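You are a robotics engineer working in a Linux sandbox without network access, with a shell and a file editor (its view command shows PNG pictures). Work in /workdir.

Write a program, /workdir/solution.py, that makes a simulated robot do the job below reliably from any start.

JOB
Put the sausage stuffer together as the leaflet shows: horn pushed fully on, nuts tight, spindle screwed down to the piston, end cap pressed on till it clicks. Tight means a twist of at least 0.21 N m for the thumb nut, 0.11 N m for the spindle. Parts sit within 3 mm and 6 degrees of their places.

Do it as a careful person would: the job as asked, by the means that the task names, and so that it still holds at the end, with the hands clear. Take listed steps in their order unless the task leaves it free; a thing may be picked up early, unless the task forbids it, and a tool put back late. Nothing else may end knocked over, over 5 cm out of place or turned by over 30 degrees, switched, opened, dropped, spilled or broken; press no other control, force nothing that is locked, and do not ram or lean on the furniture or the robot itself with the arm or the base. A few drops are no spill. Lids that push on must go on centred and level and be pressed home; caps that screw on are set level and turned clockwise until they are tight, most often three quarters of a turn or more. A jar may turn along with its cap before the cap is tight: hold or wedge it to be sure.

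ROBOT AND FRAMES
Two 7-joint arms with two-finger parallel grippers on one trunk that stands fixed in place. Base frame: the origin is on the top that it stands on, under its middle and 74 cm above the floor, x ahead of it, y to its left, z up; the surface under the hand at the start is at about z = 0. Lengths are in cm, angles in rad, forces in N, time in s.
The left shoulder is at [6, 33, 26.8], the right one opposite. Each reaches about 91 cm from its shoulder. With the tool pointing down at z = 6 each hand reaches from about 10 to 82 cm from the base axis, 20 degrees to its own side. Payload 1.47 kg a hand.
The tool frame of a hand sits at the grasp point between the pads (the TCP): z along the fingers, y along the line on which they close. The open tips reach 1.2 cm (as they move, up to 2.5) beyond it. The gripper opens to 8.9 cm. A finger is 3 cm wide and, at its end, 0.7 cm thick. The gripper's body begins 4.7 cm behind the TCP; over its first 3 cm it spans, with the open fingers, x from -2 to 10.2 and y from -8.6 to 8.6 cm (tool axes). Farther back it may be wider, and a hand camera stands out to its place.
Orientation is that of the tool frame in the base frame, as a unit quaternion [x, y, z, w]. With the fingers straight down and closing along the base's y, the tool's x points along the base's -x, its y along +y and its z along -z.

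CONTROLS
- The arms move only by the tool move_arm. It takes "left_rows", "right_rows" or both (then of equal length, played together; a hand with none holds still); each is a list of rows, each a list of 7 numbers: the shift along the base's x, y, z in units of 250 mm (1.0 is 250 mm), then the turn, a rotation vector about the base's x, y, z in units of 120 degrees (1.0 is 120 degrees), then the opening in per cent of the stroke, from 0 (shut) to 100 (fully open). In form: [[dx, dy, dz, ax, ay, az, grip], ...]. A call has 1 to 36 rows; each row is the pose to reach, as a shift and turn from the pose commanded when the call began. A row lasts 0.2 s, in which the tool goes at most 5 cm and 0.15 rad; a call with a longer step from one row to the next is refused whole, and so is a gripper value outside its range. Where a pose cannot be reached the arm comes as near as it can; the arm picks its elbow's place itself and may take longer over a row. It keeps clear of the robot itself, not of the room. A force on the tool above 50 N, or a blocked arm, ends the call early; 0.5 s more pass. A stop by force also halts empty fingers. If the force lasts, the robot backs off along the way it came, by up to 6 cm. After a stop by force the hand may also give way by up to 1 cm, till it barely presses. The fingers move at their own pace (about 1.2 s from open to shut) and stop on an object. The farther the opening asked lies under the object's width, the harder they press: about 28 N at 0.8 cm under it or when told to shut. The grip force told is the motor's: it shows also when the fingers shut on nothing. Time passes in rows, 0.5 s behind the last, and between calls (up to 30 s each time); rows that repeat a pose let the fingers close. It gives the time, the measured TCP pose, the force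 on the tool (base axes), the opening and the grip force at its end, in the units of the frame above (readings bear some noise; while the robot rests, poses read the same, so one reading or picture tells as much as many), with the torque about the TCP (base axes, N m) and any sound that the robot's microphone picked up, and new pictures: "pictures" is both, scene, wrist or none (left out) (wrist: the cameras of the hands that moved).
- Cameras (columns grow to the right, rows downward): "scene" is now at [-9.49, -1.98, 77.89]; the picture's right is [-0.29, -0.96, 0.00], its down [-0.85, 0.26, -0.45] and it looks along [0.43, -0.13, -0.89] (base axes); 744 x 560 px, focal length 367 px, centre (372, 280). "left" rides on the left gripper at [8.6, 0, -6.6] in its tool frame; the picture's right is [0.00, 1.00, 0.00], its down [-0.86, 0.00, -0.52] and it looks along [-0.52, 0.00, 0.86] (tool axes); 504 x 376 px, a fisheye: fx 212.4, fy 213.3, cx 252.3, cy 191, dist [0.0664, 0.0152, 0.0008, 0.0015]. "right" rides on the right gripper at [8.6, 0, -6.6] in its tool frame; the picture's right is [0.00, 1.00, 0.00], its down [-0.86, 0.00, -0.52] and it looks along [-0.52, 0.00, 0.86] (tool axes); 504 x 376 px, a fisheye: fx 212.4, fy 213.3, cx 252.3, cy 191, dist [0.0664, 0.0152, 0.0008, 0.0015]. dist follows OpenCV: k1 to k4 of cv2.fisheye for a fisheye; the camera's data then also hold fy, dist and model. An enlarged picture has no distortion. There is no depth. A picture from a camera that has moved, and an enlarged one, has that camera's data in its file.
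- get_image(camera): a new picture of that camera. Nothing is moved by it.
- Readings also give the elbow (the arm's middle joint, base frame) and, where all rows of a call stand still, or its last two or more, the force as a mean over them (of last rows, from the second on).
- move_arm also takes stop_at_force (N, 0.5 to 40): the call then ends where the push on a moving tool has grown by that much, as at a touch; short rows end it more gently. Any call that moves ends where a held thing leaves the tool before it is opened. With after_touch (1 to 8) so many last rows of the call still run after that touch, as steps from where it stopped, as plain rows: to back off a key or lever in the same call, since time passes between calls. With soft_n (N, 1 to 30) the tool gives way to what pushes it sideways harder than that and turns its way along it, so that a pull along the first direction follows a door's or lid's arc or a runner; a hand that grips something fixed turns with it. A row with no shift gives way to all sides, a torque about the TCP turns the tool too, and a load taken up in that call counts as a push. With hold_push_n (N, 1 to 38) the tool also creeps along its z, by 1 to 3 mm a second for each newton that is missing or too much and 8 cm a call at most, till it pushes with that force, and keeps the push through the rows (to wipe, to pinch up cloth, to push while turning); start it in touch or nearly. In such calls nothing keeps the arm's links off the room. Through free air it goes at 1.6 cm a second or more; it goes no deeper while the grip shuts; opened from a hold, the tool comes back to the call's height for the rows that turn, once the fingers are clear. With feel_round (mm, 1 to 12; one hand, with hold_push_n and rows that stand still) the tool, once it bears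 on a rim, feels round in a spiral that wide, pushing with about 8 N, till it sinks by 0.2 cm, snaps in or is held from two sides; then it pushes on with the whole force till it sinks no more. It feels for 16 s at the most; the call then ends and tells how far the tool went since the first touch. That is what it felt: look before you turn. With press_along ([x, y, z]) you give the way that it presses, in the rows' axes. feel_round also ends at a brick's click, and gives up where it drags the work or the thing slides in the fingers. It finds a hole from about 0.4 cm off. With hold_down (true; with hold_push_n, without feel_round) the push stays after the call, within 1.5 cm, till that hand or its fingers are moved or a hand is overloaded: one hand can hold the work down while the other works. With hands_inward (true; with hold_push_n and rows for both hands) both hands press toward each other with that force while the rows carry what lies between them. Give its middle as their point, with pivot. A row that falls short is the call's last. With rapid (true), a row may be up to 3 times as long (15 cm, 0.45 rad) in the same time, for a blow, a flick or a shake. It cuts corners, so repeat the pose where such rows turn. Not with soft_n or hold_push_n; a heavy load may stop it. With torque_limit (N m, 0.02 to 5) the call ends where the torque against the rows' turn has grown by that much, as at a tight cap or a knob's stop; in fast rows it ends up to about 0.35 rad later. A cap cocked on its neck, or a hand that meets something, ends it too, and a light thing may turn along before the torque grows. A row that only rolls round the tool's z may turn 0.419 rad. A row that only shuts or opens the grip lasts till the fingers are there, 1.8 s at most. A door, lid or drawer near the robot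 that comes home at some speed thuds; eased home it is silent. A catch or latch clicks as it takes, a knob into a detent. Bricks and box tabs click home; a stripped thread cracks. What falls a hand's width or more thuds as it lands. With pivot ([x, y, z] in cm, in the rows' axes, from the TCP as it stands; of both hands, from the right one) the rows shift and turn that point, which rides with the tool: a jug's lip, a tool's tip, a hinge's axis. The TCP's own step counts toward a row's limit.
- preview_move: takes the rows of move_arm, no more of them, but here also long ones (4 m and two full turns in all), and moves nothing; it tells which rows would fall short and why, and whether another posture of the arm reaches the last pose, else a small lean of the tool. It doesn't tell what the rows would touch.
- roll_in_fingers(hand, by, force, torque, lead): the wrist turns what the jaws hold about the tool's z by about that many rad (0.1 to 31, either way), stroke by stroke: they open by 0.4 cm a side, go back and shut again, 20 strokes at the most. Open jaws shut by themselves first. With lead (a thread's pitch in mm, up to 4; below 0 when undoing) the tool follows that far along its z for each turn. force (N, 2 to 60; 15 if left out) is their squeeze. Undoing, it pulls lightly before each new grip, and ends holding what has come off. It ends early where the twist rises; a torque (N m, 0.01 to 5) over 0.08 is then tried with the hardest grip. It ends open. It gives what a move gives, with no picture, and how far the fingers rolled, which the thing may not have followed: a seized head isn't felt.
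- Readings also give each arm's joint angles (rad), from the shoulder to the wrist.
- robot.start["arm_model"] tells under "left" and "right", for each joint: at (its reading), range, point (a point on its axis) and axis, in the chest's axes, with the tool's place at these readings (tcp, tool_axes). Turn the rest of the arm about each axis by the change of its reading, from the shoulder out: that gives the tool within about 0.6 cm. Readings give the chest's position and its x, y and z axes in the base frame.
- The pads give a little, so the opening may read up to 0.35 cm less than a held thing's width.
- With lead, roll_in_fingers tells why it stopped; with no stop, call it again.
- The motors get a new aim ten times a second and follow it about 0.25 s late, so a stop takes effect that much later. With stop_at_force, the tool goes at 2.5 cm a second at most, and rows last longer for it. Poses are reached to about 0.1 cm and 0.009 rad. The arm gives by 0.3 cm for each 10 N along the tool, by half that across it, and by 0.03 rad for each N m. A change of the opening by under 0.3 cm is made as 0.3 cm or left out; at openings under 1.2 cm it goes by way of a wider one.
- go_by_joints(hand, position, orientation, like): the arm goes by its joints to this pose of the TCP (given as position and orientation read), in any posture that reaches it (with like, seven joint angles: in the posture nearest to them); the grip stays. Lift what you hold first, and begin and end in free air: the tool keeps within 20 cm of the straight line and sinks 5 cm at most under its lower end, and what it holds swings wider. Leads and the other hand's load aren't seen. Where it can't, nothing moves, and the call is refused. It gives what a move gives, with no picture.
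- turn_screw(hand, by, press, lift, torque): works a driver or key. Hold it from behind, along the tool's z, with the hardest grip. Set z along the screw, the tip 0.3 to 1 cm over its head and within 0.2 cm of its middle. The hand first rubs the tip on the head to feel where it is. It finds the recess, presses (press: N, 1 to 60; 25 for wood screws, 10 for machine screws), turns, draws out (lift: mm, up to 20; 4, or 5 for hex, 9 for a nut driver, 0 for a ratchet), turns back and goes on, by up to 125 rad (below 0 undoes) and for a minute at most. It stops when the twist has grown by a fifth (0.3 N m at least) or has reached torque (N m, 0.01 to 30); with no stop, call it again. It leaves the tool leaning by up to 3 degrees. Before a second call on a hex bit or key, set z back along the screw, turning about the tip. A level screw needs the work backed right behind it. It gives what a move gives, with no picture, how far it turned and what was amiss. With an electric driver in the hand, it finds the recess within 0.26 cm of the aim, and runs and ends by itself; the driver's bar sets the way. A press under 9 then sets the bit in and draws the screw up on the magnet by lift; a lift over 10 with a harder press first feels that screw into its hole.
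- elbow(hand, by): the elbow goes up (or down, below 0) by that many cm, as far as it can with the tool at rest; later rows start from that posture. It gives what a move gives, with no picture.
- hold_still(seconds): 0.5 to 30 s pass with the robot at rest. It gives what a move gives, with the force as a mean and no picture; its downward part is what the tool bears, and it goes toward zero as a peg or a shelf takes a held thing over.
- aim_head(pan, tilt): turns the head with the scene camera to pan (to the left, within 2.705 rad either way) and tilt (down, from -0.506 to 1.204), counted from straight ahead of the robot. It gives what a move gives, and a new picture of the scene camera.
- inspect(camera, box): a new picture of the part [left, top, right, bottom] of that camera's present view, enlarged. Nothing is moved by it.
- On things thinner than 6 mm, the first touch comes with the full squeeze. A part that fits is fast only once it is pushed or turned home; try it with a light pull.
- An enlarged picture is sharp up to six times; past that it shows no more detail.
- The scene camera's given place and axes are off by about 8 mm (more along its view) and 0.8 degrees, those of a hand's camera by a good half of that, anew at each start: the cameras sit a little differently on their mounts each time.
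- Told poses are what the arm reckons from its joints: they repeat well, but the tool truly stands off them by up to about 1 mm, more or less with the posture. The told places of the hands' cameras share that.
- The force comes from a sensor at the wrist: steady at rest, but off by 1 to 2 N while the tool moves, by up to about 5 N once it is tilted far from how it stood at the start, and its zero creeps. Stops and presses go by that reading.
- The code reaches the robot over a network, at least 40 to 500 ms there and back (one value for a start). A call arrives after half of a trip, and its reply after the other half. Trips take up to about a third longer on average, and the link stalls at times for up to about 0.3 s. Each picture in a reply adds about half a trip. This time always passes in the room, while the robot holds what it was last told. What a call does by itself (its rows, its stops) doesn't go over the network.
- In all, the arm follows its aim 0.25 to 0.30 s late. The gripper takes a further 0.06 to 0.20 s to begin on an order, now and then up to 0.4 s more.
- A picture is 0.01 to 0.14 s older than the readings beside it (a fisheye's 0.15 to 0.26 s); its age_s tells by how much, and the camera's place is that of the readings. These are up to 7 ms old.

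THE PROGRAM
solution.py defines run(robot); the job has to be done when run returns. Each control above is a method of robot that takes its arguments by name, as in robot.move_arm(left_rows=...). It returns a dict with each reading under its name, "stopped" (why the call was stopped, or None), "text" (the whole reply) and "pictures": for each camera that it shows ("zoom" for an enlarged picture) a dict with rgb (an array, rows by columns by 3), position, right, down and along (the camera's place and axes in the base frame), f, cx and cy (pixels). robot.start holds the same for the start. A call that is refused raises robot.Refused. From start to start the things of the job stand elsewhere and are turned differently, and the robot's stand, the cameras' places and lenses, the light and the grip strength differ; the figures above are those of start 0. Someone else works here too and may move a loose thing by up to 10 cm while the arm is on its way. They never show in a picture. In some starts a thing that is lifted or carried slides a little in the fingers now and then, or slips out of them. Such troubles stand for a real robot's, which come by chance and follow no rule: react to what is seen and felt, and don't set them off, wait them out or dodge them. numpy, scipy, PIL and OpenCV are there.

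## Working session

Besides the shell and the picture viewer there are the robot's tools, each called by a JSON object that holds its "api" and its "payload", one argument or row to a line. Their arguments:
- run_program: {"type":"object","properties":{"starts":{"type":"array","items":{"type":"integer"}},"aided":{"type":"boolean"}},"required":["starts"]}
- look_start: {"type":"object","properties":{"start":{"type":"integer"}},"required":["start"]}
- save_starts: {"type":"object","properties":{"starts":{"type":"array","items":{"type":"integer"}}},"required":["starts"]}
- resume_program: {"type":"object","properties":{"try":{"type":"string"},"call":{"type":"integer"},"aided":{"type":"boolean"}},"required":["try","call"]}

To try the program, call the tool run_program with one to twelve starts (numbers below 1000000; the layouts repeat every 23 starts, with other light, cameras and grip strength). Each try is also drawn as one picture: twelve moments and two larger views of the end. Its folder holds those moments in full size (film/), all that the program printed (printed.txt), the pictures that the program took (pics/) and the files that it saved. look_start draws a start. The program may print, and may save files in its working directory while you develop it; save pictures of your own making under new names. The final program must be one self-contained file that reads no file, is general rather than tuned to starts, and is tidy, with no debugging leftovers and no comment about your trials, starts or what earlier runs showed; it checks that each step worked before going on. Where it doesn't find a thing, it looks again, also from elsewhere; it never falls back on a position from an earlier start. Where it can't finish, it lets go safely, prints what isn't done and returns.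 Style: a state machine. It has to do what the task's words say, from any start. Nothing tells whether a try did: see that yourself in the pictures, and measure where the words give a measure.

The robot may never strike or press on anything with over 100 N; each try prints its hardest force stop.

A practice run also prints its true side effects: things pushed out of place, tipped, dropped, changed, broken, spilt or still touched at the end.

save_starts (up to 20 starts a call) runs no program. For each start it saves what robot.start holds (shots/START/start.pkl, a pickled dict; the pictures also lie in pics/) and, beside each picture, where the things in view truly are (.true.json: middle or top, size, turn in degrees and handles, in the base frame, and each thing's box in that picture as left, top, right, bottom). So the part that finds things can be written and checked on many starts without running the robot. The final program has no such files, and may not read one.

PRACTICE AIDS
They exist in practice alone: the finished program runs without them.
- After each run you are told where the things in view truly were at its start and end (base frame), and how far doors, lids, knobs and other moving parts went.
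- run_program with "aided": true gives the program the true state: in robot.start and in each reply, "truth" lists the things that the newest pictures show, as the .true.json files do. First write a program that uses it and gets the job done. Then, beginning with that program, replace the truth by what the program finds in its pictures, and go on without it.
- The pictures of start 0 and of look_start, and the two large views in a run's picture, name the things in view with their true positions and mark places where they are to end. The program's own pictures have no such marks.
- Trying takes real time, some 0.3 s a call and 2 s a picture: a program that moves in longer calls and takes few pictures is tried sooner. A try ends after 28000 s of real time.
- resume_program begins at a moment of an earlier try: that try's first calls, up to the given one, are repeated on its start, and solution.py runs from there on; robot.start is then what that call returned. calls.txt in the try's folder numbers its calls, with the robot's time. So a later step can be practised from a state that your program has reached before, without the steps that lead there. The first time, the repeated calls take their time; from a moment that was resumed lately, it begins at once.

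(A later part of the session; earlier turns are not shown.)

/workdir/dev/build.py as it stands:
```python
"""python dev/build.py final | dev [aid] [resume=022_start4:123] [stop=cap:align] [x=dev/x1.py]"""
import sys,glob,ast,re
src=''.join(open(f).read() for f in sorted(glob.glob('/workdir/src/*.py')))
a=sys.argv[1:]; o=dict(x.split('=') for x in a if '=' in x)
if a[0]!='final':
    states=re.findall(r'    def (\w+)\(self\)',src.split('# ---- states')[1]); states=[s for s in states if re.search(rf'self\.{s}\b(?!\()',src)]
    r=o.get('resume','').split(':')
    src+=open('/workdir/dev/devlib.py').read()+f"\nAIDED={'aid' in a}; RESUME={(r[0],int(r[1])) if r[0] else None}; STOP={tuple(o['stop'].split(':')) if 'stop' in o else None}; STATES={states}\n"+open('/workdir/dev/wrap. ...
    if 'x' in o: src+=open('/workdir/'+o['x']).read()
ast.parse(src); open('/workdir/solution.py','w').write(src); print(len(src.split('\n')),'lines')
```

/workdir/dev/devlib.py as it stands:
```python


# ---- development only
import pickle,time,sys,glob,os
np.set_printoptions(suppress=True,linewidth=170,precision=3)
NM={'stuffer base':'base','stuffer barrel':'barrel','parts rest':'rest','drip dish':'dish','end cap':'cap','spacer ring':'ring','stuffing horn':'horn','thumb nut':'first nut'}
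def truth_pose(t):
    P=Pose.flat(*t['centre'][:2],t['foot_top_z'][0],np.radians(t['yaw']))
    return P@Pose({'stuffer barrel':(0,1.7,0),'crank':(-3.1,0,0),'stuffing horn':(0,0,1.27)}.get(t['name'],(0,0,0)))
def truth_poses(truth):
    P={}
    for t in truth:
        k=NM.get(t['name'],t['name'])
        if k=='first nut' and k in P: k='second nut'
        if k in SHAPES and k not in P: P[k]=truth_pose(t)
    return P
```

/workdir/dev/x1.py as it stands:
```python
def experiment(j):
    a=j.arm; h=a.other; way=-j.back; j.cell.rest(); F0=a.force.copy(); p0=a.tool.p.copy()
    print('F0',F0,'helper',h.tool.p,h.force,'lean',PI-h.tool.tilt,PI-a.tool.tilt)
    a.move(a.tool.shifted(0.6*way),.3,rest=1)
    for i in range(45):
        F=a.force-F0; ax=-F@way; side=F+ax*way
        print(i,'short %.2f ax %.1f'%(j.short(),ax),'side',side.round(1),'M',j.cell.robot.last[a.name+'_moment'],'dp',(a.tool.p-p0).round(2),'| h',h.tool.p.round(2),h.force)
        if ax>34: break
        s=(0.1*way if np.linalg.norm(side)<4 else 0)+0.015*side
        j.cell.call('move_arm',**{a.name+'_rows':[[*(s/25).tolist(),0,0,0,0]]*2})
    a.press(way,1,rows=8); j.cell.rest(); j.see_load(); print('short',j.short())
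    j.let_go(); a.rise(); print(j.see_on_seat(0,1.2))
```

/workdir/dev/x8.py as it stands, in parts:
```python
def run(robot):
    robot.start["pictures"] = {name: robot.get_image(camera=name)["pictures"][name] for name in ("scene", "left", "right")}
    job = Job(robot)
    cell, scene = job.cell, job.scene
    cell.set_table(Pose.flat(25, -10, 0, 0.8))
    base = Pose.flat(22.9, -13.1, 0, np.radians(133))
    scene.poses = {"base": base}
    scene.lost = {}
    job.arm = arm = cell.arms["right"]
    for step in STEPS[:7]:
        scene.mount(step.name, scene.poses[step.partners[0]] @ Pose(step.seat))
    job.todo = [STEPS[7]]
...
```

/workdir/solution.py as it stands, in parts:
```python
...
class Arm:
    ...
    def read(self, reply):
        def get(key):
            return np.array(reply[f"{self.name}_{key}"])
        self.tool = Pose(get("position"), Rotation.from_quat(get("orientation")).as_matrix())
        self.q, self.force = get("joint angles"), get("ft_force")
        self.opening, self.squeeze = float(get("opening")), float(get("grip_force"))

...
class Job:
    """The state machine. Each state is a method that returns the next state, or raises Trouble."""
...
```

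{"api": "resume_program", "payload": {
  "try": "044_start179",
  "call": 434
}}

```text
start 179: the program crashed; ended at 1211 s after 0 calls; force stops 0; side effects: none; picture: runs/047_start179/film.png
truly, at the start (base frame, cm): stuffer base middle [22.9, -13.1, 7.9], turned 133.0 degrees; drip dish middle [57.9, -42.1, 1.1], turned 81.0 degrees; stuffer barrel middle [34.8, -23.0, 5.0], turned -17.0 degrees; stuffing horn middle [10.2, 6.5, 2.7], turned -50.0 degrees; piston middle [27.2, -33.9, 2.1], turned -35.0 degrees; crossbar middle [37.0, -52.4, 0.6], turned -103.0 degrees; spacer ring middle [30.3, 1.0, 0.4], turned 7.0 degrees; crank middle [23.5, 9.6, 2.2], turned 40.0 degrees; thumb nut middle [51.4, -46.2, 0.7], turned 76.0 degrees; thumb nut middle [37.4, -4.4, 0.7], turned 106.0 degrees; spindle middle [14.3, 1.4, 6.6], turned -50.0 degrees; end cap middle [9.1, 24.0, 0.9], turned 174.0 degrees; leaflet middle [46.5, 11.1, 13.3], turned -44.0 degrees; parts rest middle [12.1, 4.1, 1.6], turned -50.0 degrees
truly, at the end (base frame, cm): stuffer base middle [22.9, -13.1, 7.9], turned 133.0 degrees; drip dish middle [27.6, -8.9, 2.1], turned 154.0 degrees; stuffer barrel middle [20.9, -15.0, 6.0], turned 132.0 degrees; stuffing horn middle [25.6, -10.7, 5.2], turned 133.0 degrees; piston middle [19.7, -16.2, 9.9], turned -49.0 degrees; crossbar middle [19.7, -16.2, 13.6], turned -47.0 degrees; spacer ring middle [30.3, 1.0, 0.4], turned 7.0 degrees; crank middle [23.5, 9.6, 2.2], turned 40.0 degrees; thumb nut middle [23.5, -20.5, 14.9], turned 103.0 degrees; thumb nut middle [15.7, -11.9, 14.9], turned 101.0 degrees; spindle middle [19.7, -16.2, 18.4], turned -110.0 degrees; end cap middle [9.1, 24.0, 0.9], turned 174.0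 degrees; parts rest middle [12.1, 4.1, 1.6], turned -50.0 degrees; leaflet middle [46.5, 11.1, 13.3], turned -44.0 degrees
Traceback (most recent call last):
  File "solution.py", line 2289, in run
    job = Job(robot)
  File "solution.py", line 1550, in __init__
    self.cell = Cell(robot)
                ~~~~^^^^^^^
  File "solution.py", line 1240, in __init__
    self.arms = {name: Arm(self, name) for name in HANDS}
                       ~~~^^^^^^^^^^^^
  File "solution.py", line 990, in __init__
    self.lens = start["pictures"][name]
                ~~~~~~~~~~~~~~~~~^^^^^^
KeyError: 'left'
```

```bash
cd /workdir && python dev/build.py final; cat runs/047_start179/printed.txt | cut -c1-250
```

```text
2286 lines
Traceback (most recent call last):
  File "solution.py", line 2289, in run
    job = Job(robot)
  File "solution.py", line 1550, in __init__
    self.cell = Cell(robot)
                ~~~~^^^^^^^
  File "solution.py", line 1240, in __init__
    self.arms = {name: Arm(self, name) for name in HANDS}
                       ~~~^^^^^^^^^^^^
  File "solution.py", line 990, in __init__
    self.lens = start["pictures"][name]
                ~~~~~~~~~~~~~~~~~^^^^^^
KeyError: 'left'
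```

```bash
cd /workdir; python - <<'E'
s=open('/workdir/dev/x8.py').read()
s=s.replace('''    job = Job(robot)
''','''    robot.start["pictures"] = {name: robot.get_image(camera=name)["pictures"][name] for name in ("scene", "left", "right")}
    job = Job(robot)
''',1)
open('/workdir/dev/x8.py','w').write(s)
E
cat src/*.py dev/x8.py > solution.py
```

```text
(no output)
```

{"api": "resume_program", "payload": {
  "try": "044_start179",
  "call": 434
}}

```text
start 179: the program ran to its end; ended at 1332 s after 27 calls; force stops 0; side effects: none; picture: runs/048_start179/film.png
truly, at the start (base frame, cm): stuffer base middle [22.9, -13.1, 7.9], turned 133.0 degrees; drip dish middle [57.9, -42.1, 1.1], turned 81.0 degrees; stuffer barrel middle [34.8, -23.0, 5.0], turned -17.0 degrees; stuffing horn middle [10.2, 6.5, 2.7], turned -50.0 degrees; piston middle [27.2, -33.9, 2.1], turned -35.0 degrees; crossbar middle [37.0, -52.4, 0.6], turned -103.0 degrees; spacer ring middle [30.3, 1.0, 0.4], turned 7.0 degrees; crank middle [23.5, 9.6, 2.2], turned 40.0 degrees; thumb nut middle [51.4, -46.2, 0.7], turned 76.0 degrees; thumb nut middle [37.4, -4.4, 0.7], turned 106.0 degrees; spindle middle [14.3, 1.4, 6.6], turned -50.0 degrees; end cap middle [9.1, 24.0, 0.9], turned 174.0 degrees; leaflet middle [46.5, 11.1, 13.3], turned -44.0 degrees; parts rest middle [12.1, 4.1, 1.6], turned -50.0 degrees
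truly, at the end (base frame, cm): stuffer base middle [22.9, -13.1, 7.9], turned 133.0 degrees; drip dish middle [27.6, -8.9, 2.1], turned 154.0 degrees; stuffer barrel middle [20.9, -15.0, 6.0], turned 132.0 degrees; stuffing horn middle [25.6, -10.7, 5.1], turned 133.0 degrees; piston middle [19.7, -16.2, 9.9], turned -49.0 degrees; crossbar middle [19.7, -16.2, 13.6], turned -47.0 degrees; spacer ring middle [30.3, 1.0, 0.4], turned 7.0 degrees; crank middle [23.5, 9.6, 2.2], turned 40.0 degrees; thumb nut middle [23.5, -20.5, 14.9], turned 103.0 degrees; thumb nut middle [15.7, -11.9, 14.9], turned 101.0 degrees; spindle middle [19.7, -16.2, 18.0], turned -45.0 degrees; end cap middle [9.1, 24.0, 0.9], turned 174.0 degrees; parts rest middle [12.1, 4.1, 1.6], turned -50.0 degrees; leaflet middle [46.5, 11.1, 13.3], turned -44.0 degrees
mount [-0.07688745  0.0978893  -0.78808336  0.          0.          0.        ] 0.9333631
mount [-0.07571205  0.09339672 -0.79968978  0.          0.          0.        ] 0.9302574
move_arm None [19.74, -16.08, 21.78] [-0.293, -1.449, 0.744, 2.709, 0.752, 1.766, 2.925] 4.17 0.0 None
move_arm None [19.75, -16.07, 21.78] [-0.316, -1.468, 0.749, 2.705, 0.763, 1.785, 2.908] 4.17 0.2 None
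roll_in_fingers the wrist has no room to roll [19.79, -16.18, 21.81] [-0.316, -1.466, 0.747, 2.705, 0.759, 1.784, 2.906] 2.73 27.6 0.0
move_arm None [19.81, -16.16, 21.85] [-0.316, -1.466, 0.742, 2.709, 0.761, 1.784, 2.904] 4.25 0.1 None
move_arm None [19.75, -16.08, 21.82] [0.302, -1.07, 0.452, 2.773, 0.4, 1.403, 1.384] 4.25 0.0 None
roll_in_fingers None [19.69, -16.21, 21.28] [-0.059, -1.278, 0.665, 2.758, 0.642, 1.585, 2.332] 4.17 0.0 16.93
move_arm None [19.69, -16.09, 21.39] [-0.061, -1.272, 0.672, 2.749, 0.639, 1.587, 2.337] 4.17 0.1 None
move_arm None [19.8, -16.0, 21.28] [-0.063, -1.269, 0.677, 2.749, 0.644, 1.581, 2.337] 4.17 0.1 None
move_arm None [19.7, -16.09, 21.4] [-0.061, -1.274, 0.672, 2.749, 0.639, 1.587, 2.337] 4.17 0.1 None
roll_in_fingers the twist at the wrist rose to the torque asked for [19.67, -16.24, 21.35] [0.803, -0.965, 0.073, 2.806, 0.056, 1.299, -0.319] 4.17 0.0 0.82
release
move_arm None [19.62, -16.22, 26.41] [0.796, -0.962, 0.066, 2.662, 0.049, 1.44, -0.319] 4.17 0.0 None
```

```bash
cd /workdir && python dev/build.py final; cat $(ls -d runs/*_start179 | tail -1)/printed.txt | cut -c1-250
```

```text
2286 lines
mount [-0.07688745  0.0978893  -0.78808336  0.          0.          0.        ] 0.9333631
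mount [-0.07571205  0.09339672 -0.79968978  0.          0.          0.        ] 0.9302574
move_arm None [19.74, -16.08, 21.78] [-0.293, -1.449, 0.744, 2.709, 0.752, 1.766, 2.925] 4.17 0.0 None
move_arm None [19.75, -16.07, 21.78] [-0.316, -1.468, 0.749, 2.705, 0.763, 1.785, 2.908] 4.17 0.2 None
roll_in_fingers the wrist has no room to roll [19.79, -16.18, 21.81] [-0.316, -1.466, 0.747, 2.705, 0.759, 1.784, 2.906] 2.73 27.6 0.0
move_arm None [19.81, -16.16, 21.85] [-0.316, -1.466, 0.742, 2.709, 0.761, 1.784, 2.904] 4.25 0.1 None
move_arm None [19.75, -16.08, 21.82] [0.302, -1.07, 0.452, 2.773, 0.4, 1.403, 1.384] 4.25 0.0 None
roll_in_fingers None [19.69, -16.21, 21.28] [-0.059, -1.278, 0.665, 2.758, 0.642, 1.585, 2.332] 4.17 0.0 16.93
move_arm None [19.69, -16.09, 21.39] [-0.061, -1.272, 0.672, 2.749, 0.639, 1.587, 2.337] 4.17 0.1 None
move_arm None [19.8, -16.0, 21.28] [-0.063, -1.269, 0.677, 2.749, 0.644, 1.581, 2.337] 4.17 0.1 None
move_arm None [19.7, -16.09, 21.4] [-0.061, -1.274, 0.672, 2.749, 0.639, 1.587, 2.337] 4.17 0.1 None
roll_in_fingers the twist at the wrist rose to the torque asked for [19.67, -16.24, 21.35] [0.803, -0.965, 0.073, 2.806, 0.056, 1.299, -0.319] 4.17 0.0 0.82
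release
move_arm None [19.62, -16.22, 26.41] [0.796, -0.962, 0.066, 2.662, 0.049, 1.44, -0.319] 4.17 0.0 None
```

```bash
cd /workdir && python dev/build.py final && diff old/final_044.py solution.py; cp solution.py old/final_049.py; rm -rf /tmp/src_049; cp -r src /tmp/src_049; awk 'length>120' solution.py | wc -l
```

```text
2286 lines
1208a1209,1216
>     def roll(self, **options):
>         """Turns what lies between the open fingers, and leaves them open. Tells why it stopped, if it did."""
>         stopped = self.cell.call("roll_in_fingers", hand=self.name, **options)["stopped"]
>         if self.squeeze > 5:
>             self.set_grip(self.grip)
>         self.grip = self.opening
>         return stopped or ""
> 
2127a2136
>         """Turns the part down its thread until it is tight. A wrist that runs out of room is rolled back first."""
2130c2139
<         short = (self.scene.poses[step.name].p - self.seat.p) @ self.back
---
>         short, stopped = (self.scene.poses[step.name].p - self.seat.p) @ self.back, ""
2134c2143,2144
<             arm.settle_at(tool_down(self.seat.p + (*aside[:2], height), tool_yaw(arm.tool)))
---
>             yaw = tool_yaw(arm.tool) + (2.0 if stopped else 0.0)
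>             arm.settle_at(tool_down(self.seat.p + (*aside[:2], height), yaw))
2136,2138c2146,2147
<             reply = self.cell.call("roll_in_fingers", hand=arm.name, lead=10 * step.pitch, torque=step.torque,
<                                    by=min(31.0, 2 * PI * (max(short, 0) + 0.15) / step.pitch))
<             arm.grip = arm.opening
---
>             stopped = arm.roll(lead=10 * step.pitch, torque=step.torque,
>                                by=min(31.0, 2 * PI * (max(short, 0) + 0.15) / step.pitch))
2143c2152
<             if "torque" in (reply["stopped"] or ""):
---
>             if "torque" in stopped:
2146,2147c2155
<                 self.cell.call("roll_in_fingers", hand=arm.name, lead=-10 * step.pitch, by=-PI)
<                 arm.grip = arm.opening
---
>                 arm.roll(lead=-10 * step.pitch, by=-PI)
2149c2157
<         raise Trouble(f"it doesn't come tight, {short:.1f} cm short")
---
>         raise Trouble(f"it doesn't come tight, {short:.1f} cm short: {stopped}")
0
```

{"api": "run_program", "payload": {
  "starts": [184,185,186,187,188,189,190,191,192,193,194,195]
}}

```text
start 184: the program ran to its end; ended at 1305 s after 574 calls; force stops 0; side effects: none; picture: runs/049_start184/film.png
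truly, at the start (base frame, cm): stuffer base middle [31.3, -6.5, 7.9], turned -90.0 degrees; drip dish middle [13.7, -7.2, 1.1], turned 109.0 degrees; stuffer barrel middle [36.6, -21.2, 5.0], turned 72.0 degrees; stuffing horn middle [31.2, 13.9, 2.7], turned -96.0 degrees; piston middle [11.6, -46.2, 2.1], turned -88.0 degrees; crossbar middle [30.4, -43.6, 0.6], turned 25.0 degrees; spacer ring middle [41.1, 11.5, 0.4], turned -155.0 degrees; crank middle [24.1, 21.5, 2.2], turned 1.0 degrees; thumb nut middle [25.6, -28.1, 0.7], turned -2.0 degrees; thumb nut middle [46.5, -11.8, 0.7], turned 144.0 degrees; spindle middle [30.5, 7.4, 6.6], turned -96.0 degrees; end cap middle [39.7, 21.6, 0.9], turned 91.0 degrees; leaflet middle [60.6, -7.9, 13.3], turned -90.0 degrees; parts rest middle [30.8, 10.9, 1.6], turned -96.0 degrees
truly, at the end (base frame, cm): stuffer base middle [31.3, -6.5, 7.9], turned -90.0 degrees; drip dish middle [25.0, -6.5, 2.1], turned 109.0 degrees; stuffer barrel middle [34.0, -6.5, 6.0], turned -90.0 degrees; stuffing horn middle [27.6, -6.5, 5.2], turned -90.0 degrees; piston middle [35.7, -6.5, 9.9], turned -58.0 degrees; crossbar middle [35.9, -6.4, 13.6], turned 90.0 degrees; spacer ring middle [35.9, -6.5, 21.3], turned 179.0 degrees; crank middle [36.0, -9.6, 23.8], turned -87.0 degrees; thumb nut middle [35.9, -0.7, 14.9], turned 13.0 degrees; thumb nut middle [35.8, -12.3, 14.9], turned 133.0 degrees; spindle middle [35.9, -6.4, 18.0], turned -87.0 degrees; end cap middle [35.9, -6.4, 23.6], turned 63.0 degrees
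The stuffer is put together.

start 185: the program ran to its end; ended at 1505 s after 630 calls; force stops 0; side effects: none; picture: runs/049_start185/film.png
truly, at the start (base frame, cm): stuffer base middle [28.9, -17.4, 7.9], turned -93.0 degrees; drip dish middle [30.7, -53.0, 1.1], turned -72.0 degrees; stuffer barrel middle [32.2, -37.3, 5.0], turned 84.0 degrees; stuffing horn middle [37.6, 3.7, 2.7], turned -60.0 degrees; piston middle [18.4, -38.1, 2.1], turned -67.0 degrees; crossbar middle [43.3, -40.5, 0.6], turned -96.0 degrees; spacer ring middle [8.0, -4.4, 0.4], turned 166.0 degrees; crank middle [32.2, 17.2, 2.2], turned -36.0 degrees; thumb nut middle [13.1, -23.2, 0.7], turned -130.0 degrees; thumb nut middle [38.3, -52.7, 0.7], turned 148.0 degrees; spindle middle [40.8, -2.0, 6.6], turned -60.0 degrees; end cap middle [46.7, 16.1, 0.9], turned 89.0 degrees; parts rest middle [39.0, 1.0, 1.6], turned -60.0 degrees; leaflet middle [61.2, -19.5, 13.3], turned -92.0 degrees
truly, at the end (base frame, cm): stuffer base middle [28.9, -17.4, 7.9], turned -93.0 degrees; drip dish middle [22.6, -17.0, 2.1], turned -14.0 degrees; stuffer barrel middle [31.6, -17.6, 6.0], turned -92.0 degrees; stuffing horn middle [25.1, -17.3, 5.2], turned 86.0 degrees; piston middle [33.4, -17.7, 9.9], turned 141.0 degrees; crossbar middle [33.5, -17.6, 13.6], turned -93.0 degrees; spacer ring middle [33.5, -17.6, 21.3], turned -164.0 degrees; crank middle [33.4, -20.7, 23.8], turned -91.0 degrees; thumb nut middle [33.1, -23.4, 14.9], turned 122.0 degrees; thumb nut middle [33.7, -11.8, 14.9], turned -174.0 degrees; spindle middle [33.5, -17.6, 18.0], turned -90.0 degrees; end cap middle [33.5, -17.6, 23.6], turned 60.0 degrees
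The stuffer is put together.

start 186: the program ran to its end; ended at 1557 s after 780 calls; force stops 0; side effects: st crank is still touched; picture: runs/049_start186/film.png
truly, at the start (base frame, cm): stuffer base middle [38.4, 13.3, 7.9], turned -93.0 degrees; drip dish middle [21.0, 13.6, 1.1], turned 40.0 degrees; stuffer barrel middle [28.8, -1.9, 5.0], turned -57.0 degrees; stuffing horn middle [27.5, 33.5, 2.7], turned -90.0 degrees; piston middle [10.7, -22.6, 2.1], turned -131.0 degrees; crossbar middle [44.9, -16.6, 0.6], turned 80.0 degrees; spacer ring middle [45.5, 40.6, 0.4], turned 10.0 degrees; crank middle [20.6, 47.0, 2.2], turned -58.0 degrees; thumb nut middle [17.7, -14.9, 0.7], turned -65.0 degrees; thumb nut middle [36.9, -34.7, 0.7], turned 163.0 degrees; spindle middle [27.4, 27.0, 6.6], turned -90.0 degrees; end cap middle [13.5, 27.8, 0.9], turned -163.0 degrees; parts rest middle [27.4, 30.5, 1.6], turned -90.0 degrees; leaflet middle [60.5, 13.3, 13.3], turned -88.0 degrees
truly, at the end (base frame, cm): stuffer base middle [42.4, 3.0, 7.9], turned -42.0 degrees; drip dish middle [38.1, -1.6, 2.1], turned 93.0 degrees; stuffer barrel middle [44.3, 5.2, 6.0], turned -40.0 degrees; stuffing horn middle [40.0, 0.1, 5.2], turned -40.0 degrees; piston middle [45.4, 6.5, 9.9], turned -23.0 degrees; crossbar middle [45.4, 6.5, 13.6], turned 138.0 degrees; spacer ring middle [45.4, 6.5, 21.3], turned 80.0 degrees; crank middle [48.6, 5.3, 23.6], turned -20.0 degrees; thumb nut middle [49.7, 2.5, 14.9], turned 2.0 degrees; thumb nut middle [41.1, 10.3, 14.9], turned -103.0 degrees; spindle middle [45.4, 6.5, 18.0], turned -19.0 degrees; end cap middle [34.4, 12.9, 1.1], turned 19.0 degrees; leaflet middle [63.6, 13.5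, 13.3], turned -85.0 degrees; parts rest middle [27.4, 30.5, 1.6], turned -90.0 degrees
cap: the hand doesn't get down to it: None
cap: it isn't where it was
the right arm was stopped (right hand): the arm was blocked (hand on something outside); the commanded pose is now the measured one
cap: neither hand can get at it
cap: it isn't where it was
cap: it lies too badly for this grasp
cap: it isn't where it was
cap: it isn't where it was
cap: neither hand can get at it
cap: neither hand can get at it
cap: neither hand can get at it
cap: neither hand can get at it
cap: it isn't where it was
cap: neither hand can get at it
cap: neither hand can get at it
cap: neither hand can get at it
cap: neither hand can get at it
Not done: cap

start 187: the program ran to its end; ended at 1392 s after 635 calls; force stops 0; side effects: none; picture: runs/049_start187/film.png
truly, at the start (base frame, cm): stuffer base middle [22.2, -17.6, 7.9], turned 4.0 degrees; drip dish middle [31.5, -52.3, 1.1], turned 111.0 degrees; stuffer barrel middle [30.9, -35.2, 5.0], turned 51.0 degrees; stuffing horn middle [29.6, 5.1, 2.7], turned -97.0 degrees; piston middle [8.1, -48.5, 2.1], turned 17.0 degrees; crossbar middle [55.2, -35.2, 0.6], turned -176.0 degrees; spacer ring middle [34.5, -15.0, 0.4], turned -55.0 degrees; crank middle [32.2, 15.7, 2.2], turned -109.0 degrees; thumb nut middle [54.6, -42.4, 0.7], turned -161.0 degrees; thumb nut middle [41.2, -33.0, 0.7], turned -138.0 degrees; spindle middle [28.7, -1.3, 6.6], turned -97.0 degrees; end cap middle [19.1, -2.7, 0.9], turned 113.0 degrees; leaflet middle [58.5, -8.5, 13.3], turned -88.0 degrees; parts rest middle [29.2, 2.2, 1.6], turned -97.0 degrees
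truly, at the end (base frame, cm): stuffer base middle [22.1, -17.5, 7.9], turned 3.0 degrees; drip dish middle [22.4, -23.8, 2.1], turned 174.0 degrees; stuffer barrel middle [22.0, -14.7, 6.0], turned 3.0 degrees; stuffing horn middle [22.4, -21.1, 5.2], turned 3.0 degrees; piston middle [22.0, -13.0, 9.9], turned 81.0 degrees; crossbar middle [21.9, -13.0, 13.6], turned 3.0 degrees; spacer ring middle [34.5, -15.0, 0.4], turned -55.0 degrees; crank middle [32.2, 15.7, 2.2], turned -109.0 degrees; thumb nut middle [16.1, -13.3, 14.9], turned -119.0 degrees; thumb nut middle [27.7, -12.7, 14.9], turned -122.0 degrees; spindle middle [21.9, -13.0, 18.0], turned -116.0 degrees; end cap middle [19.1, -2.7, 0.9], turned 113.0 degrees
Not found: ring
Not done: ring, crank, cap

start 188: the program ran to its end; ended at 1458 s after 693 calls; force stops 0; side effects: none; picture: runs/049_start188/film.png
truly, at the start (base frame, cm): stuffer base middle [29.3, 4.2, 7.9], turned -93.0 degrees; drip dish middle [39.4, -23.7, 1.1], turned 152.0 degrees; stuffer barrel middle [27.7, -15.0, 5.0], turned -8.0 degrees; stuffing horn middle [34.4, 27.5, 2.7], turned -79.0 degrees; piston middle [17.9, -11.7, 2.1], turned -125.0 degrees; crossbar middle [36.3, -41.8, 0.6], turned -88.0 degrees; spacer ring middle [44.4, 37.6, 0.4], turned 20.0 degrees; crank middle [49.8, 28.9, 2.2], turned -176.0 degrees; thumb nut middle [20.6, -27.4, 0.7], turned 122.0 degrees; thumb nut middle [41.6, -9.2, 0.7], turned 101.0 degrees; spindle middle [35.6, 21.1, 6.6], turned -79.0 degrees; end cap middle [15.8, 29.2, 0.9], turned 4.0 degrees; leaflet middle [57.7, -7.5, 13.3], turned -94.0 degrees; parts rest middle [34.9, 24.5, 1.6], turned -79.0 degrees
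truly, at the end (base frame, cm): stuffer base middle [29.3, 4.2, 7.9], turned -93.0 degrees; drip dish middle [23.1, 4.5, 2.1], turned 150.0 degrees; stuffer barrel middle [32.1, 4.0, 6.0], turned -93.0 degrees; stuffing horn middle [25.6, 4.4, 5.2], turned -94.0 degrees; piston middle [33.8, 3.9, 9.9], turned -87.0 degrees; crossbar middle [33.8, 4.1, 13.6], turned -93.0 degrees; spacer ring middle [33.9, 4.1, 21.3], turned -42.0 degrees; crank middle [33.8, 0.9, 23.8], turned -91.0 degrees; thumb nut middle [34.1, 9.8, 14.9], turned 26.0 degrees; thumb nut middle [33.6, -1.8, 14.9], turned 116.0 degrees; spindle middle [33.8, 4.1, 18.0], turned -91.0 degrees; end cap middle [33.8, 4.1, 23.6], turned -89.0 degrees
piston: the left arm was stopped in row 5 (left hand): the held thing left the tool; the commanded pose is now the measured one
second nut: the left arm was stopped in row 7 (left hand): the held thing left the tool; the commanded pose is now the measured one
second nut: it lies the other way round
second nut: it isn't where it was
The stuffer is put together.

start 189: the program ran to its end; ended at 1599 s after 775 calls; force stops 0; side effects: none; picture: runs/049_start189/film.png
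truly, at the start (base frame, cm): stuffer base middle [20.7, 14.0, 7.9], turned -88.0 degrees; drip dish middle [18.5, -1.1, 1.1], turned 37.0 degrees; stuffer barrel middle [21.9, -13.3, 5.0], turned 123.0 degrees; stuffing horn middle [24.9, 37.7, 2.7], turned -70.0 degrees; piston middle [3.9, -16.5, 2.1], turned -29.0 degrees; crossbar middle [32.1, -13.4, 0.6], turned -89.0 degrees; spacer ring middle [36.0, 44.1, 0.4], turned 67.0 degrees; crank middle [35.4, 4.2, 2.2], turned -109.0 degrees; thumb nut middle [14.0, -25.7, 0.7], turned -31.0 degrees; thumb nut middle [9.8, -1.5, 0.7], turned -42.0 degrees; spindle middle [27.0, 31.5, 6.6], turned -70.0 degrees; end cap middle [13.6, 48.7, 0.9], turned -13.0 degrees; leaflet middle [50.1, 9.7, 13.3], turned -88.0 degrees; parts rest middle [25.8, 34.8, 1.6], turned -70.0 degrees
truly, at the end (base frame, cm): stuffer base middle [20.8, 14.1, 7.9], turned -88.0 degrees; drip dish middle [14.5, 13.9, 2.1], turned 39.0 degrees; stuffer barrel middle [23.6, 14.2, 6.0], turned -88.0 degrees; stuffing horn middle [17.1, 13.9, 5.2], turned -87.0 degrees; piston middle [25.3, 14.2, 9.9], turned 33.0 degrees; crossbar middle [25.3, 14.2, 13.6], turned -88.0 degrees; spacer ring middle [25.3, 14.2, 21.3], turned 11.0 degrees; crank middle [25.5, 11.0, 23.8], turned -86.0 degrees; thumb nut middle [25.5, 8.5, 14.9], turned -164.0 degrees; thumb nut middle [25.1, 20.1, 14.9], turned -27.0 degrees; spindle middle [25.3, 14.2, 18.0], turned -86.0 degrees; end cap middle [25.3, 14.2, 23.6], turned -126.0 degrees
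The stuffer is put together.

start 190: the program ran to its end; ended at 1453 s after 572 calls; force stops 0; side effects: none; picture: runs/049_start190/film.png
truly, at the start (base frame, cm): stuffer base middle [30.8, 4.5, 7.9], turned -92.0 degrees; drip dish middle [16.0, -9.2, 1.1], turned -37.0 degrees; stuffer barrel middle [37.5, -14.8, 5.0], turned 86.0 degrees; stuffing horn middle [33.5, 24.1, 2.7], turned -95.0 degrees; piston middle [35.2, -39.2, 2.1], turned 60.0 degrees; crossbar middle [21.4, -28.8, 0.6], turned 159.0 degrees; spacer ring middle [29.3, 34.8, 0.4], turned -2.0 degrees; crank middle [16.1, 22.1, 2.2], turned 66.0 degrees; thumb nut middle [48.5, -28.7, 0.7], turned 11.0 degrees; thumb nut middle [35.7, -24.7, 0.7], turned -94.0 degrees; spindle middle [32.8, 17.6, 6.6], turned -95.0 degrees; end cap middle [44.3, 27.6, 0.9], turned 145.0 degrees; leaflet middle [57.4, 1.5, 13.3], turned -98.0 degrees; parts rest middle [33.1, 21.1, 1.6], turned -95.0 degrees
truly, at the end (base frame, cm): stuffer base middle [30.8, 4.5, 7.9], turned -92.0 degrees; drip dish middle [24.5, 4.7, 2.1], turned -40.0 degrees; stuffer barrel middle [33.6, 4.4, 6.0], turned -92.0 degrees; stuffing horn middle [27.1, 4.5, 5.2], turned 91.0 degrees; piston middle [35.3, 4.4, 9.9], turned 117.0 degrees; crossbar middle [35.4, 4.3, 13.6], turned -92.0 degrees; spacer ring middle [35.4, 4.2, 21.3], turned -32.0 degrees; crank middle [35.2, 1.1, 23.8], turned -92.0 degrees; thumb nut middle [35.5, 10.1, 14.9], turned 55.0 degrees; thumb nut middle [35.0, -1.5, 14.9], turned -88.0 degrees; spindle middle [35.4, 4.3, 18.0], turned -92.0 degrees; end cap middle [35.4, 4.3, 23.6], turned 115.0 degrees
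horn: it has swung in the fingers
horn: the fingers don't hold it (they are 0.0 cm apart)
The stuffer is put together.

start 191: the program ran to its end; ended at 1532 s after 594 calls; force stops 0; side effects: none; picture: runs/049_start191/film.png
truly, at the start (base frame, cm): stuffer base middle [29.4, 12.2, 7.9], turned -83.0 degrees; drip dish middle [26.6, -35.7, 1.1], turned 73.0 degrees; stuffer barrel middle [17.1, -14.7, 5.0], turned 110.0 degrees; stuffing horn middle [25.8, 32.7, 2.7], turned -79.0 degrees; piston middle [32.4, -14.8, 2.1], turned -29.0 degrees; crossbar middle [40.7, -6.9, 0.6], turned -86.0 degrees; spacer ring middle [46.3, 8.9, 0.4], turned 109.0 degrees; crank middle [36.7, 45.4, 2.2], turned 26.0 degrees; thumb nut middle [32.2, -22.2, 0.7], turned 127.0 degrees; thumb nut middle [16.1, -1.3, 0.7], turned 110.0 degrees; spindle middle [27.0, 26.3, 6.6], turned -79.0 degrees; end cap middle [13.7, 12.9, 0.9], turned 97.0 degrees; leaflet middle [60.1, 8.4, 13.3], turned -90.0 degrees; parts rest middle [26.3, 29.7, 1.6], turned -79.0 degrees
truly, at the end (base frame, cm): stuffer base middle [29.4, 12.2, 7.9], turned -83.0 degrees; drip dish middle [23.2, 11.5, 2.1], turned 80.0 degrees; stuffer barrel middle [32.2, 12.6, 6.0], turned -83.0 degrees; stuffing horn middle [25.8, 11.8, 5.2], turned -83.0 degrees; piston middle [34.0, 12.8, 9.9], turned 8.0 degrees; crossbar middle [33.9, 12.7, 13.6], turned -83.0 degrees; spacer ring middle [33.9, 12.7, 21.3], turned 117.0 degrees; crank middle [34.3, 9.6, 23.8], turned -83.0 degrees; thumb nut middle [33.2, 18.5, 14.9], turned 144.0 degrees; thumb nut middle [34.6, 7.0, 14.9], turned 125.0 degrees; spindle middle [33.9, 12.7, 18.0], turned -82.0 degrees; end cap middle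 [33.9, 12.7, 23.6], turned 76.0 degrees
barrel: it isn't where it was
The stuffer is put together.

start 192: the program ran to its end; ended at 1467 s after 659 calls; force stops 0; side effects: none; picture: runs/049_start192/film.png
truly, at the start (base frame, cm): stuffer base middle [16.1, 10.4, 7.9], turned -92.0 degrees; drip dish middle [17.6, -14.4, 1.1], turned 107.0 degrees; stuffer barrel middle [31.6, -1.1, 5.0], turned 175.0 degrees; stuffing horn middle [22.2, 31.1, 2.7], turned -86.0 degrees; piston middle [29.7, -13.5, 2.1], turned 76.0 degrees; crossbar middle [44.5, -4.7, 0.6], turned -70.0 degrees; spacer ring middle [31.5, 51.6, 0.4], turned -51.0 degrees; crank middle [27.6, 39.1, 2.2], turned -160.0 degrees; thumb nut middle [38.7, -24.8, 0.7], turned 106.0 degrees; thumb nut middle [44.9, -18.0, 0.7], turned -18.0 degrees; spindle middle [22.6, 24.6, 6.6], turned -86.0 degrees; end cap middle [42.3, 22.0, 0.9], turned 25.0 degrees; leaflet middle [61.2, 5.9, 13.3], turned -88.0 degrees; parts rest middle [22.3, 28.1, 1.6], turned -86.0 degrees
truly, at the end (base frame, cm): stuffer base middle [16.1, 10.4, 7.9], turned -91.0 degrees; drip dish middle [9.9, 10.5, 2.1], turned -160.0 degrees; stuffer barrel middle [19.0, 10.4, 6.0], turned -93.0 degrees; stuffing horn middle [12.5, 10.6, 5.2], turned 89.0 degrees; piston middle [20.7, 10.3, 9.9], turned 74.0 degrees; crossbar middle [20.7, 10.2, 13.6], turned -91.0 degrees; spacer ring middle [20.7, 10.2, 21.3], turned -137.0 degrees; crank middle [20.8, 7.0, 23.8], turned -89.0 degrees; thumb nut middle [20.8, 16.1, 14.9], turned 117.0 degrees; thumb nut middle [20.5, 4.5, 14.9], turned -36.0 degrees; spindle middle [20.7, 10.2, 18.0], turned -89.0 degrees; end cap middle [20.7, 10.2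, 23.6], turned 17.0 degrees
dish: it isn't where it was
crank: the fingers don't hold it (they are 0.0 cm apart)
crank: it isn't where it was
The stuffer is put together.

start 193: the program ran to its end; ended at 1494 s after 686 calls; force stops 0; side effects: none; picture: runs/049_start193/film.png
truly, at the start (base frame, cm): stuffer base middle [34.7, -10.6, 7.9], turned -90.0 degrees; drip dish middle [46.1, -41.7, 1.1], turned 60.0 degrees; stuffer barrel middle [11.3, -8.5, 5.0], turned -115.0 degrees; stuffing horn middle [30.3, 8.6, 2.7], turned -90.0 degrees; piston middle [39.3, -31.2, 2.1], turned 62.0 degrees; crossbar middle [23.1, -27.4, 0.6], turned -5.0 degrees; spacer ring middle [20.3, 4.1, 0.4], turned -109.0 degrees; crank middle [30.4, 21.0, 2.2], turned -65.0 degrees; thumb nut middle [38.1, -23.8, 0.7], turned -43.0 degrees; thumb nut middle [39.2, -49.2, 0.7], turned 67.0 degrees; spindle middle [30.2, 2.1, 6.6], turned -90.0 degrees; end cap middle [38.0, 20.9, 0.9], turned 49.0 degrees; leaflet middle [60.4, -12.5, 13.3], turned -90.0 degrees; parts rest middle [30.2, 5.6, 1.6], turned -90.0 degrees
truly, at the end (base frame, cm): stuffer base middle [34.7, -10.6, 7.9], turned -90.0 degrees; drip dish middle [28.5, -10.5, 2.1], turned 121.0 degrees; stuffer barrel middle [37.5, -10.6, 6.0], turned -89.0 degrees; stuffing horn middle [31.0, -10.7, 5.2], turned 180.0 degrees; piston middle [39.2, -10.5, 9.9], turned 92.0 degrees; crossbar middle [39.2, -10.5, 13.6], turned 90.0 degrees; spacer ring middle [39.3, -10.5, 21.3], turned -108.0 degrees; crank middle [39.3, -13.7, 23.8], turned -88.0 degrees; thumb nut middle [39.2, -16.4, 14.9], turned -14.0 degrees; thumb nut middle [39.2, -4.8, 14.9], turned 87.0 degrees;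 spindle middle [39.2, -10.5, 18.0], turned -88.0 degrees; end cap middle [39.2, -10.5, 23.6], turned 18.0 degrees
horn: the fingers don't hold it (they are 0.0 cm apart)
horn: it isn't where it was
crossbar: the left hand is 0.1 cm off its aim: stopped in row 2 (left hand): the held thing left the tool; the commanded pose is now the measured one
first nut: it isn't where it was
second nut: the fingers don't hold it (they are 0.0 cm apart)
second nut: it isn't where it was
second nut: it lies the other way round
The stuffer is put together.

start 194: the program ran to its end; ended at 1379 s after 581 calls; force stops 0; side effects: none; picture: runs/049_start194/film.png
truly, at the start (base frame, cm): stuffer base middle [20.5, 9.4, 7.9], turned -86.0 degrees; drip dish middle [14.4, -8.9, 1.1], turned 2.0 degrees; stuffer barrel middle [28.6, -14.9, 5.0], turned 151.0 degrees; stuffing horn middle [26.3, 32.8, 2.7], turned -61.0 degrees; piston middle [43.7, -25.7, 2.1], turned -120.0 degrees; crossbar middle [41.8, 3.6, 0.6], turned -61.0 degrees; spacer ring middle [41.8, 49.1, 0.4], turned 23.0 degrees; crank middle [27.1, 50.8, 2.2], turned 2.0 degrees; thumb nut middle [28.3, -27.1, 0.7], turned -17.0 degrees; thumb nut middle [33.8, -34.9, 0.7], turned 93.0 degrees; spindle middle [29.4, 27.1, 6.6], turned -61.0 degrees; end cap middle [42.5, 20.4, 0.9], turned -121.0 degrees; leaflet middle [60.2, 16.7, 13.3], turned -89.0 degrees; parts rest middle [27.7, 30.1, 1.6], turned -61.0 degrees
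truly, at the end (base frame, cm): stuffer base middle [20.5, 9.4, 7.9], turned -86.0 degrees; drip dish middle [14.3, 8.9, 2.1], turned 6.0 degrees; stuffer barrel middle [23.3, 9.6, 6.0], turned -85.0 degrees; stuffing horn middle [16.9, 9.1, 5.2], turned -86.0 degrees; piston middle [24.9, 9.8, 9.9], turned -57.0 degrees; crossbar middle [25.0, 9.7, 13.6], turned -87.0 degrees; spacer ring middle [25.0, 9.7, 21.3], turned -64.0 degrees; crank middle [25.1, 6.5, 23.8], turned -87.0 degrees; thumb nut middle [25.4, 3.9, 14.9], turned -28.0 degrees; thumb nut middle [24.6, 15.5, 14.9], turned 135.0 degrees; spindle middle [25.0, 9.7, 18.0], turned -87.0 degrees; end cap middle [25.0, 9.7, 23.6], turned -148.0 degrees
The stuffer is put together.

start 195: the program ran to its end; ended at 1380 s after 632 calls; force stops 0; side effects: none; picture: runs/049_start195/film.png
truly, at the start (base frame, cm): stuffer base middle [39.3, -19.6, 7.9], turned -9.0 degrees; drip dish middle [18.6, -59.0, 1.1], turned 163.0 degrees; stuffer barrel middle [19.3, -31.7, 5.0], turned -54.0 degrees; stuffing horn middle [26.7, 4.6, 2.7], turned -76.0 degrees; piston middle [45.6, -62.7, 2.1], turned 4.0 degrees; crossbar middle [40.3, -40.4, 0.6], turned 72.0 degrees; spacer ring middle [36.5, 19.3, 0.4], turned -154.0 degrees; crank middle [43.0, 1.0, 2.2], turned 144.0 degrees; thumb nut middle [25.1, -44.1, 0.7], turned 177.0 degrees; thumb nut middle [23.9, -13.7, 0.7], turned 150.0 degrees; spindle middle [28.2, -1.8, 6.6], turned -76.0 degrees; end cap middle [14.1, -2.9, 0.9], turned 31.0 degrees; parts rest middle [27.3, 1.6, 1.6], turned -76.0 degrees; leaflet middle [60.6, -17.9, 13.3], turned -90.0 degrees
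truly, at the end (base frame, cm): stuffer base middle [39.3, -19.6, 7.9], turned -9.0 degrees; drip dish middle [38.4, -25.9, 2.1], turned -115.0 degrees; stuffer barrel middle [39.7, -16.9, 6.0], turned -8.0 degrees; stuffing horn middle [38.8, -23.2, 5.2], turned -8.0 degrees; piston middle [40.0, -15.1, 9.9], turned 55.0 degrees; crossbar middle [40.0, -15.1, 13.6], turned 171.0 degrees; spacer ring middle [40.1, -15.1, 21.3], turned 171.0 degrees; crank middle [43.2, -15.5, 23.8], turned -8.0 degrees; thumb nut middle [34.3, -14.3, 14.9], turned 174.0 degrees; thumb nut middle [45.8, -16.1, 14.9], turned 123.0 degrees; spindle middle [40.0, -15.1, 18.0], turned -128.0 degrees; end cap middle [40.0, -15.1, 23.6], turned -6.0 degrees
horn: the fingers don't hold it (they are 0.0 cm apart)
second nut: it has swung in the fingers
The stuffer is put together.
```

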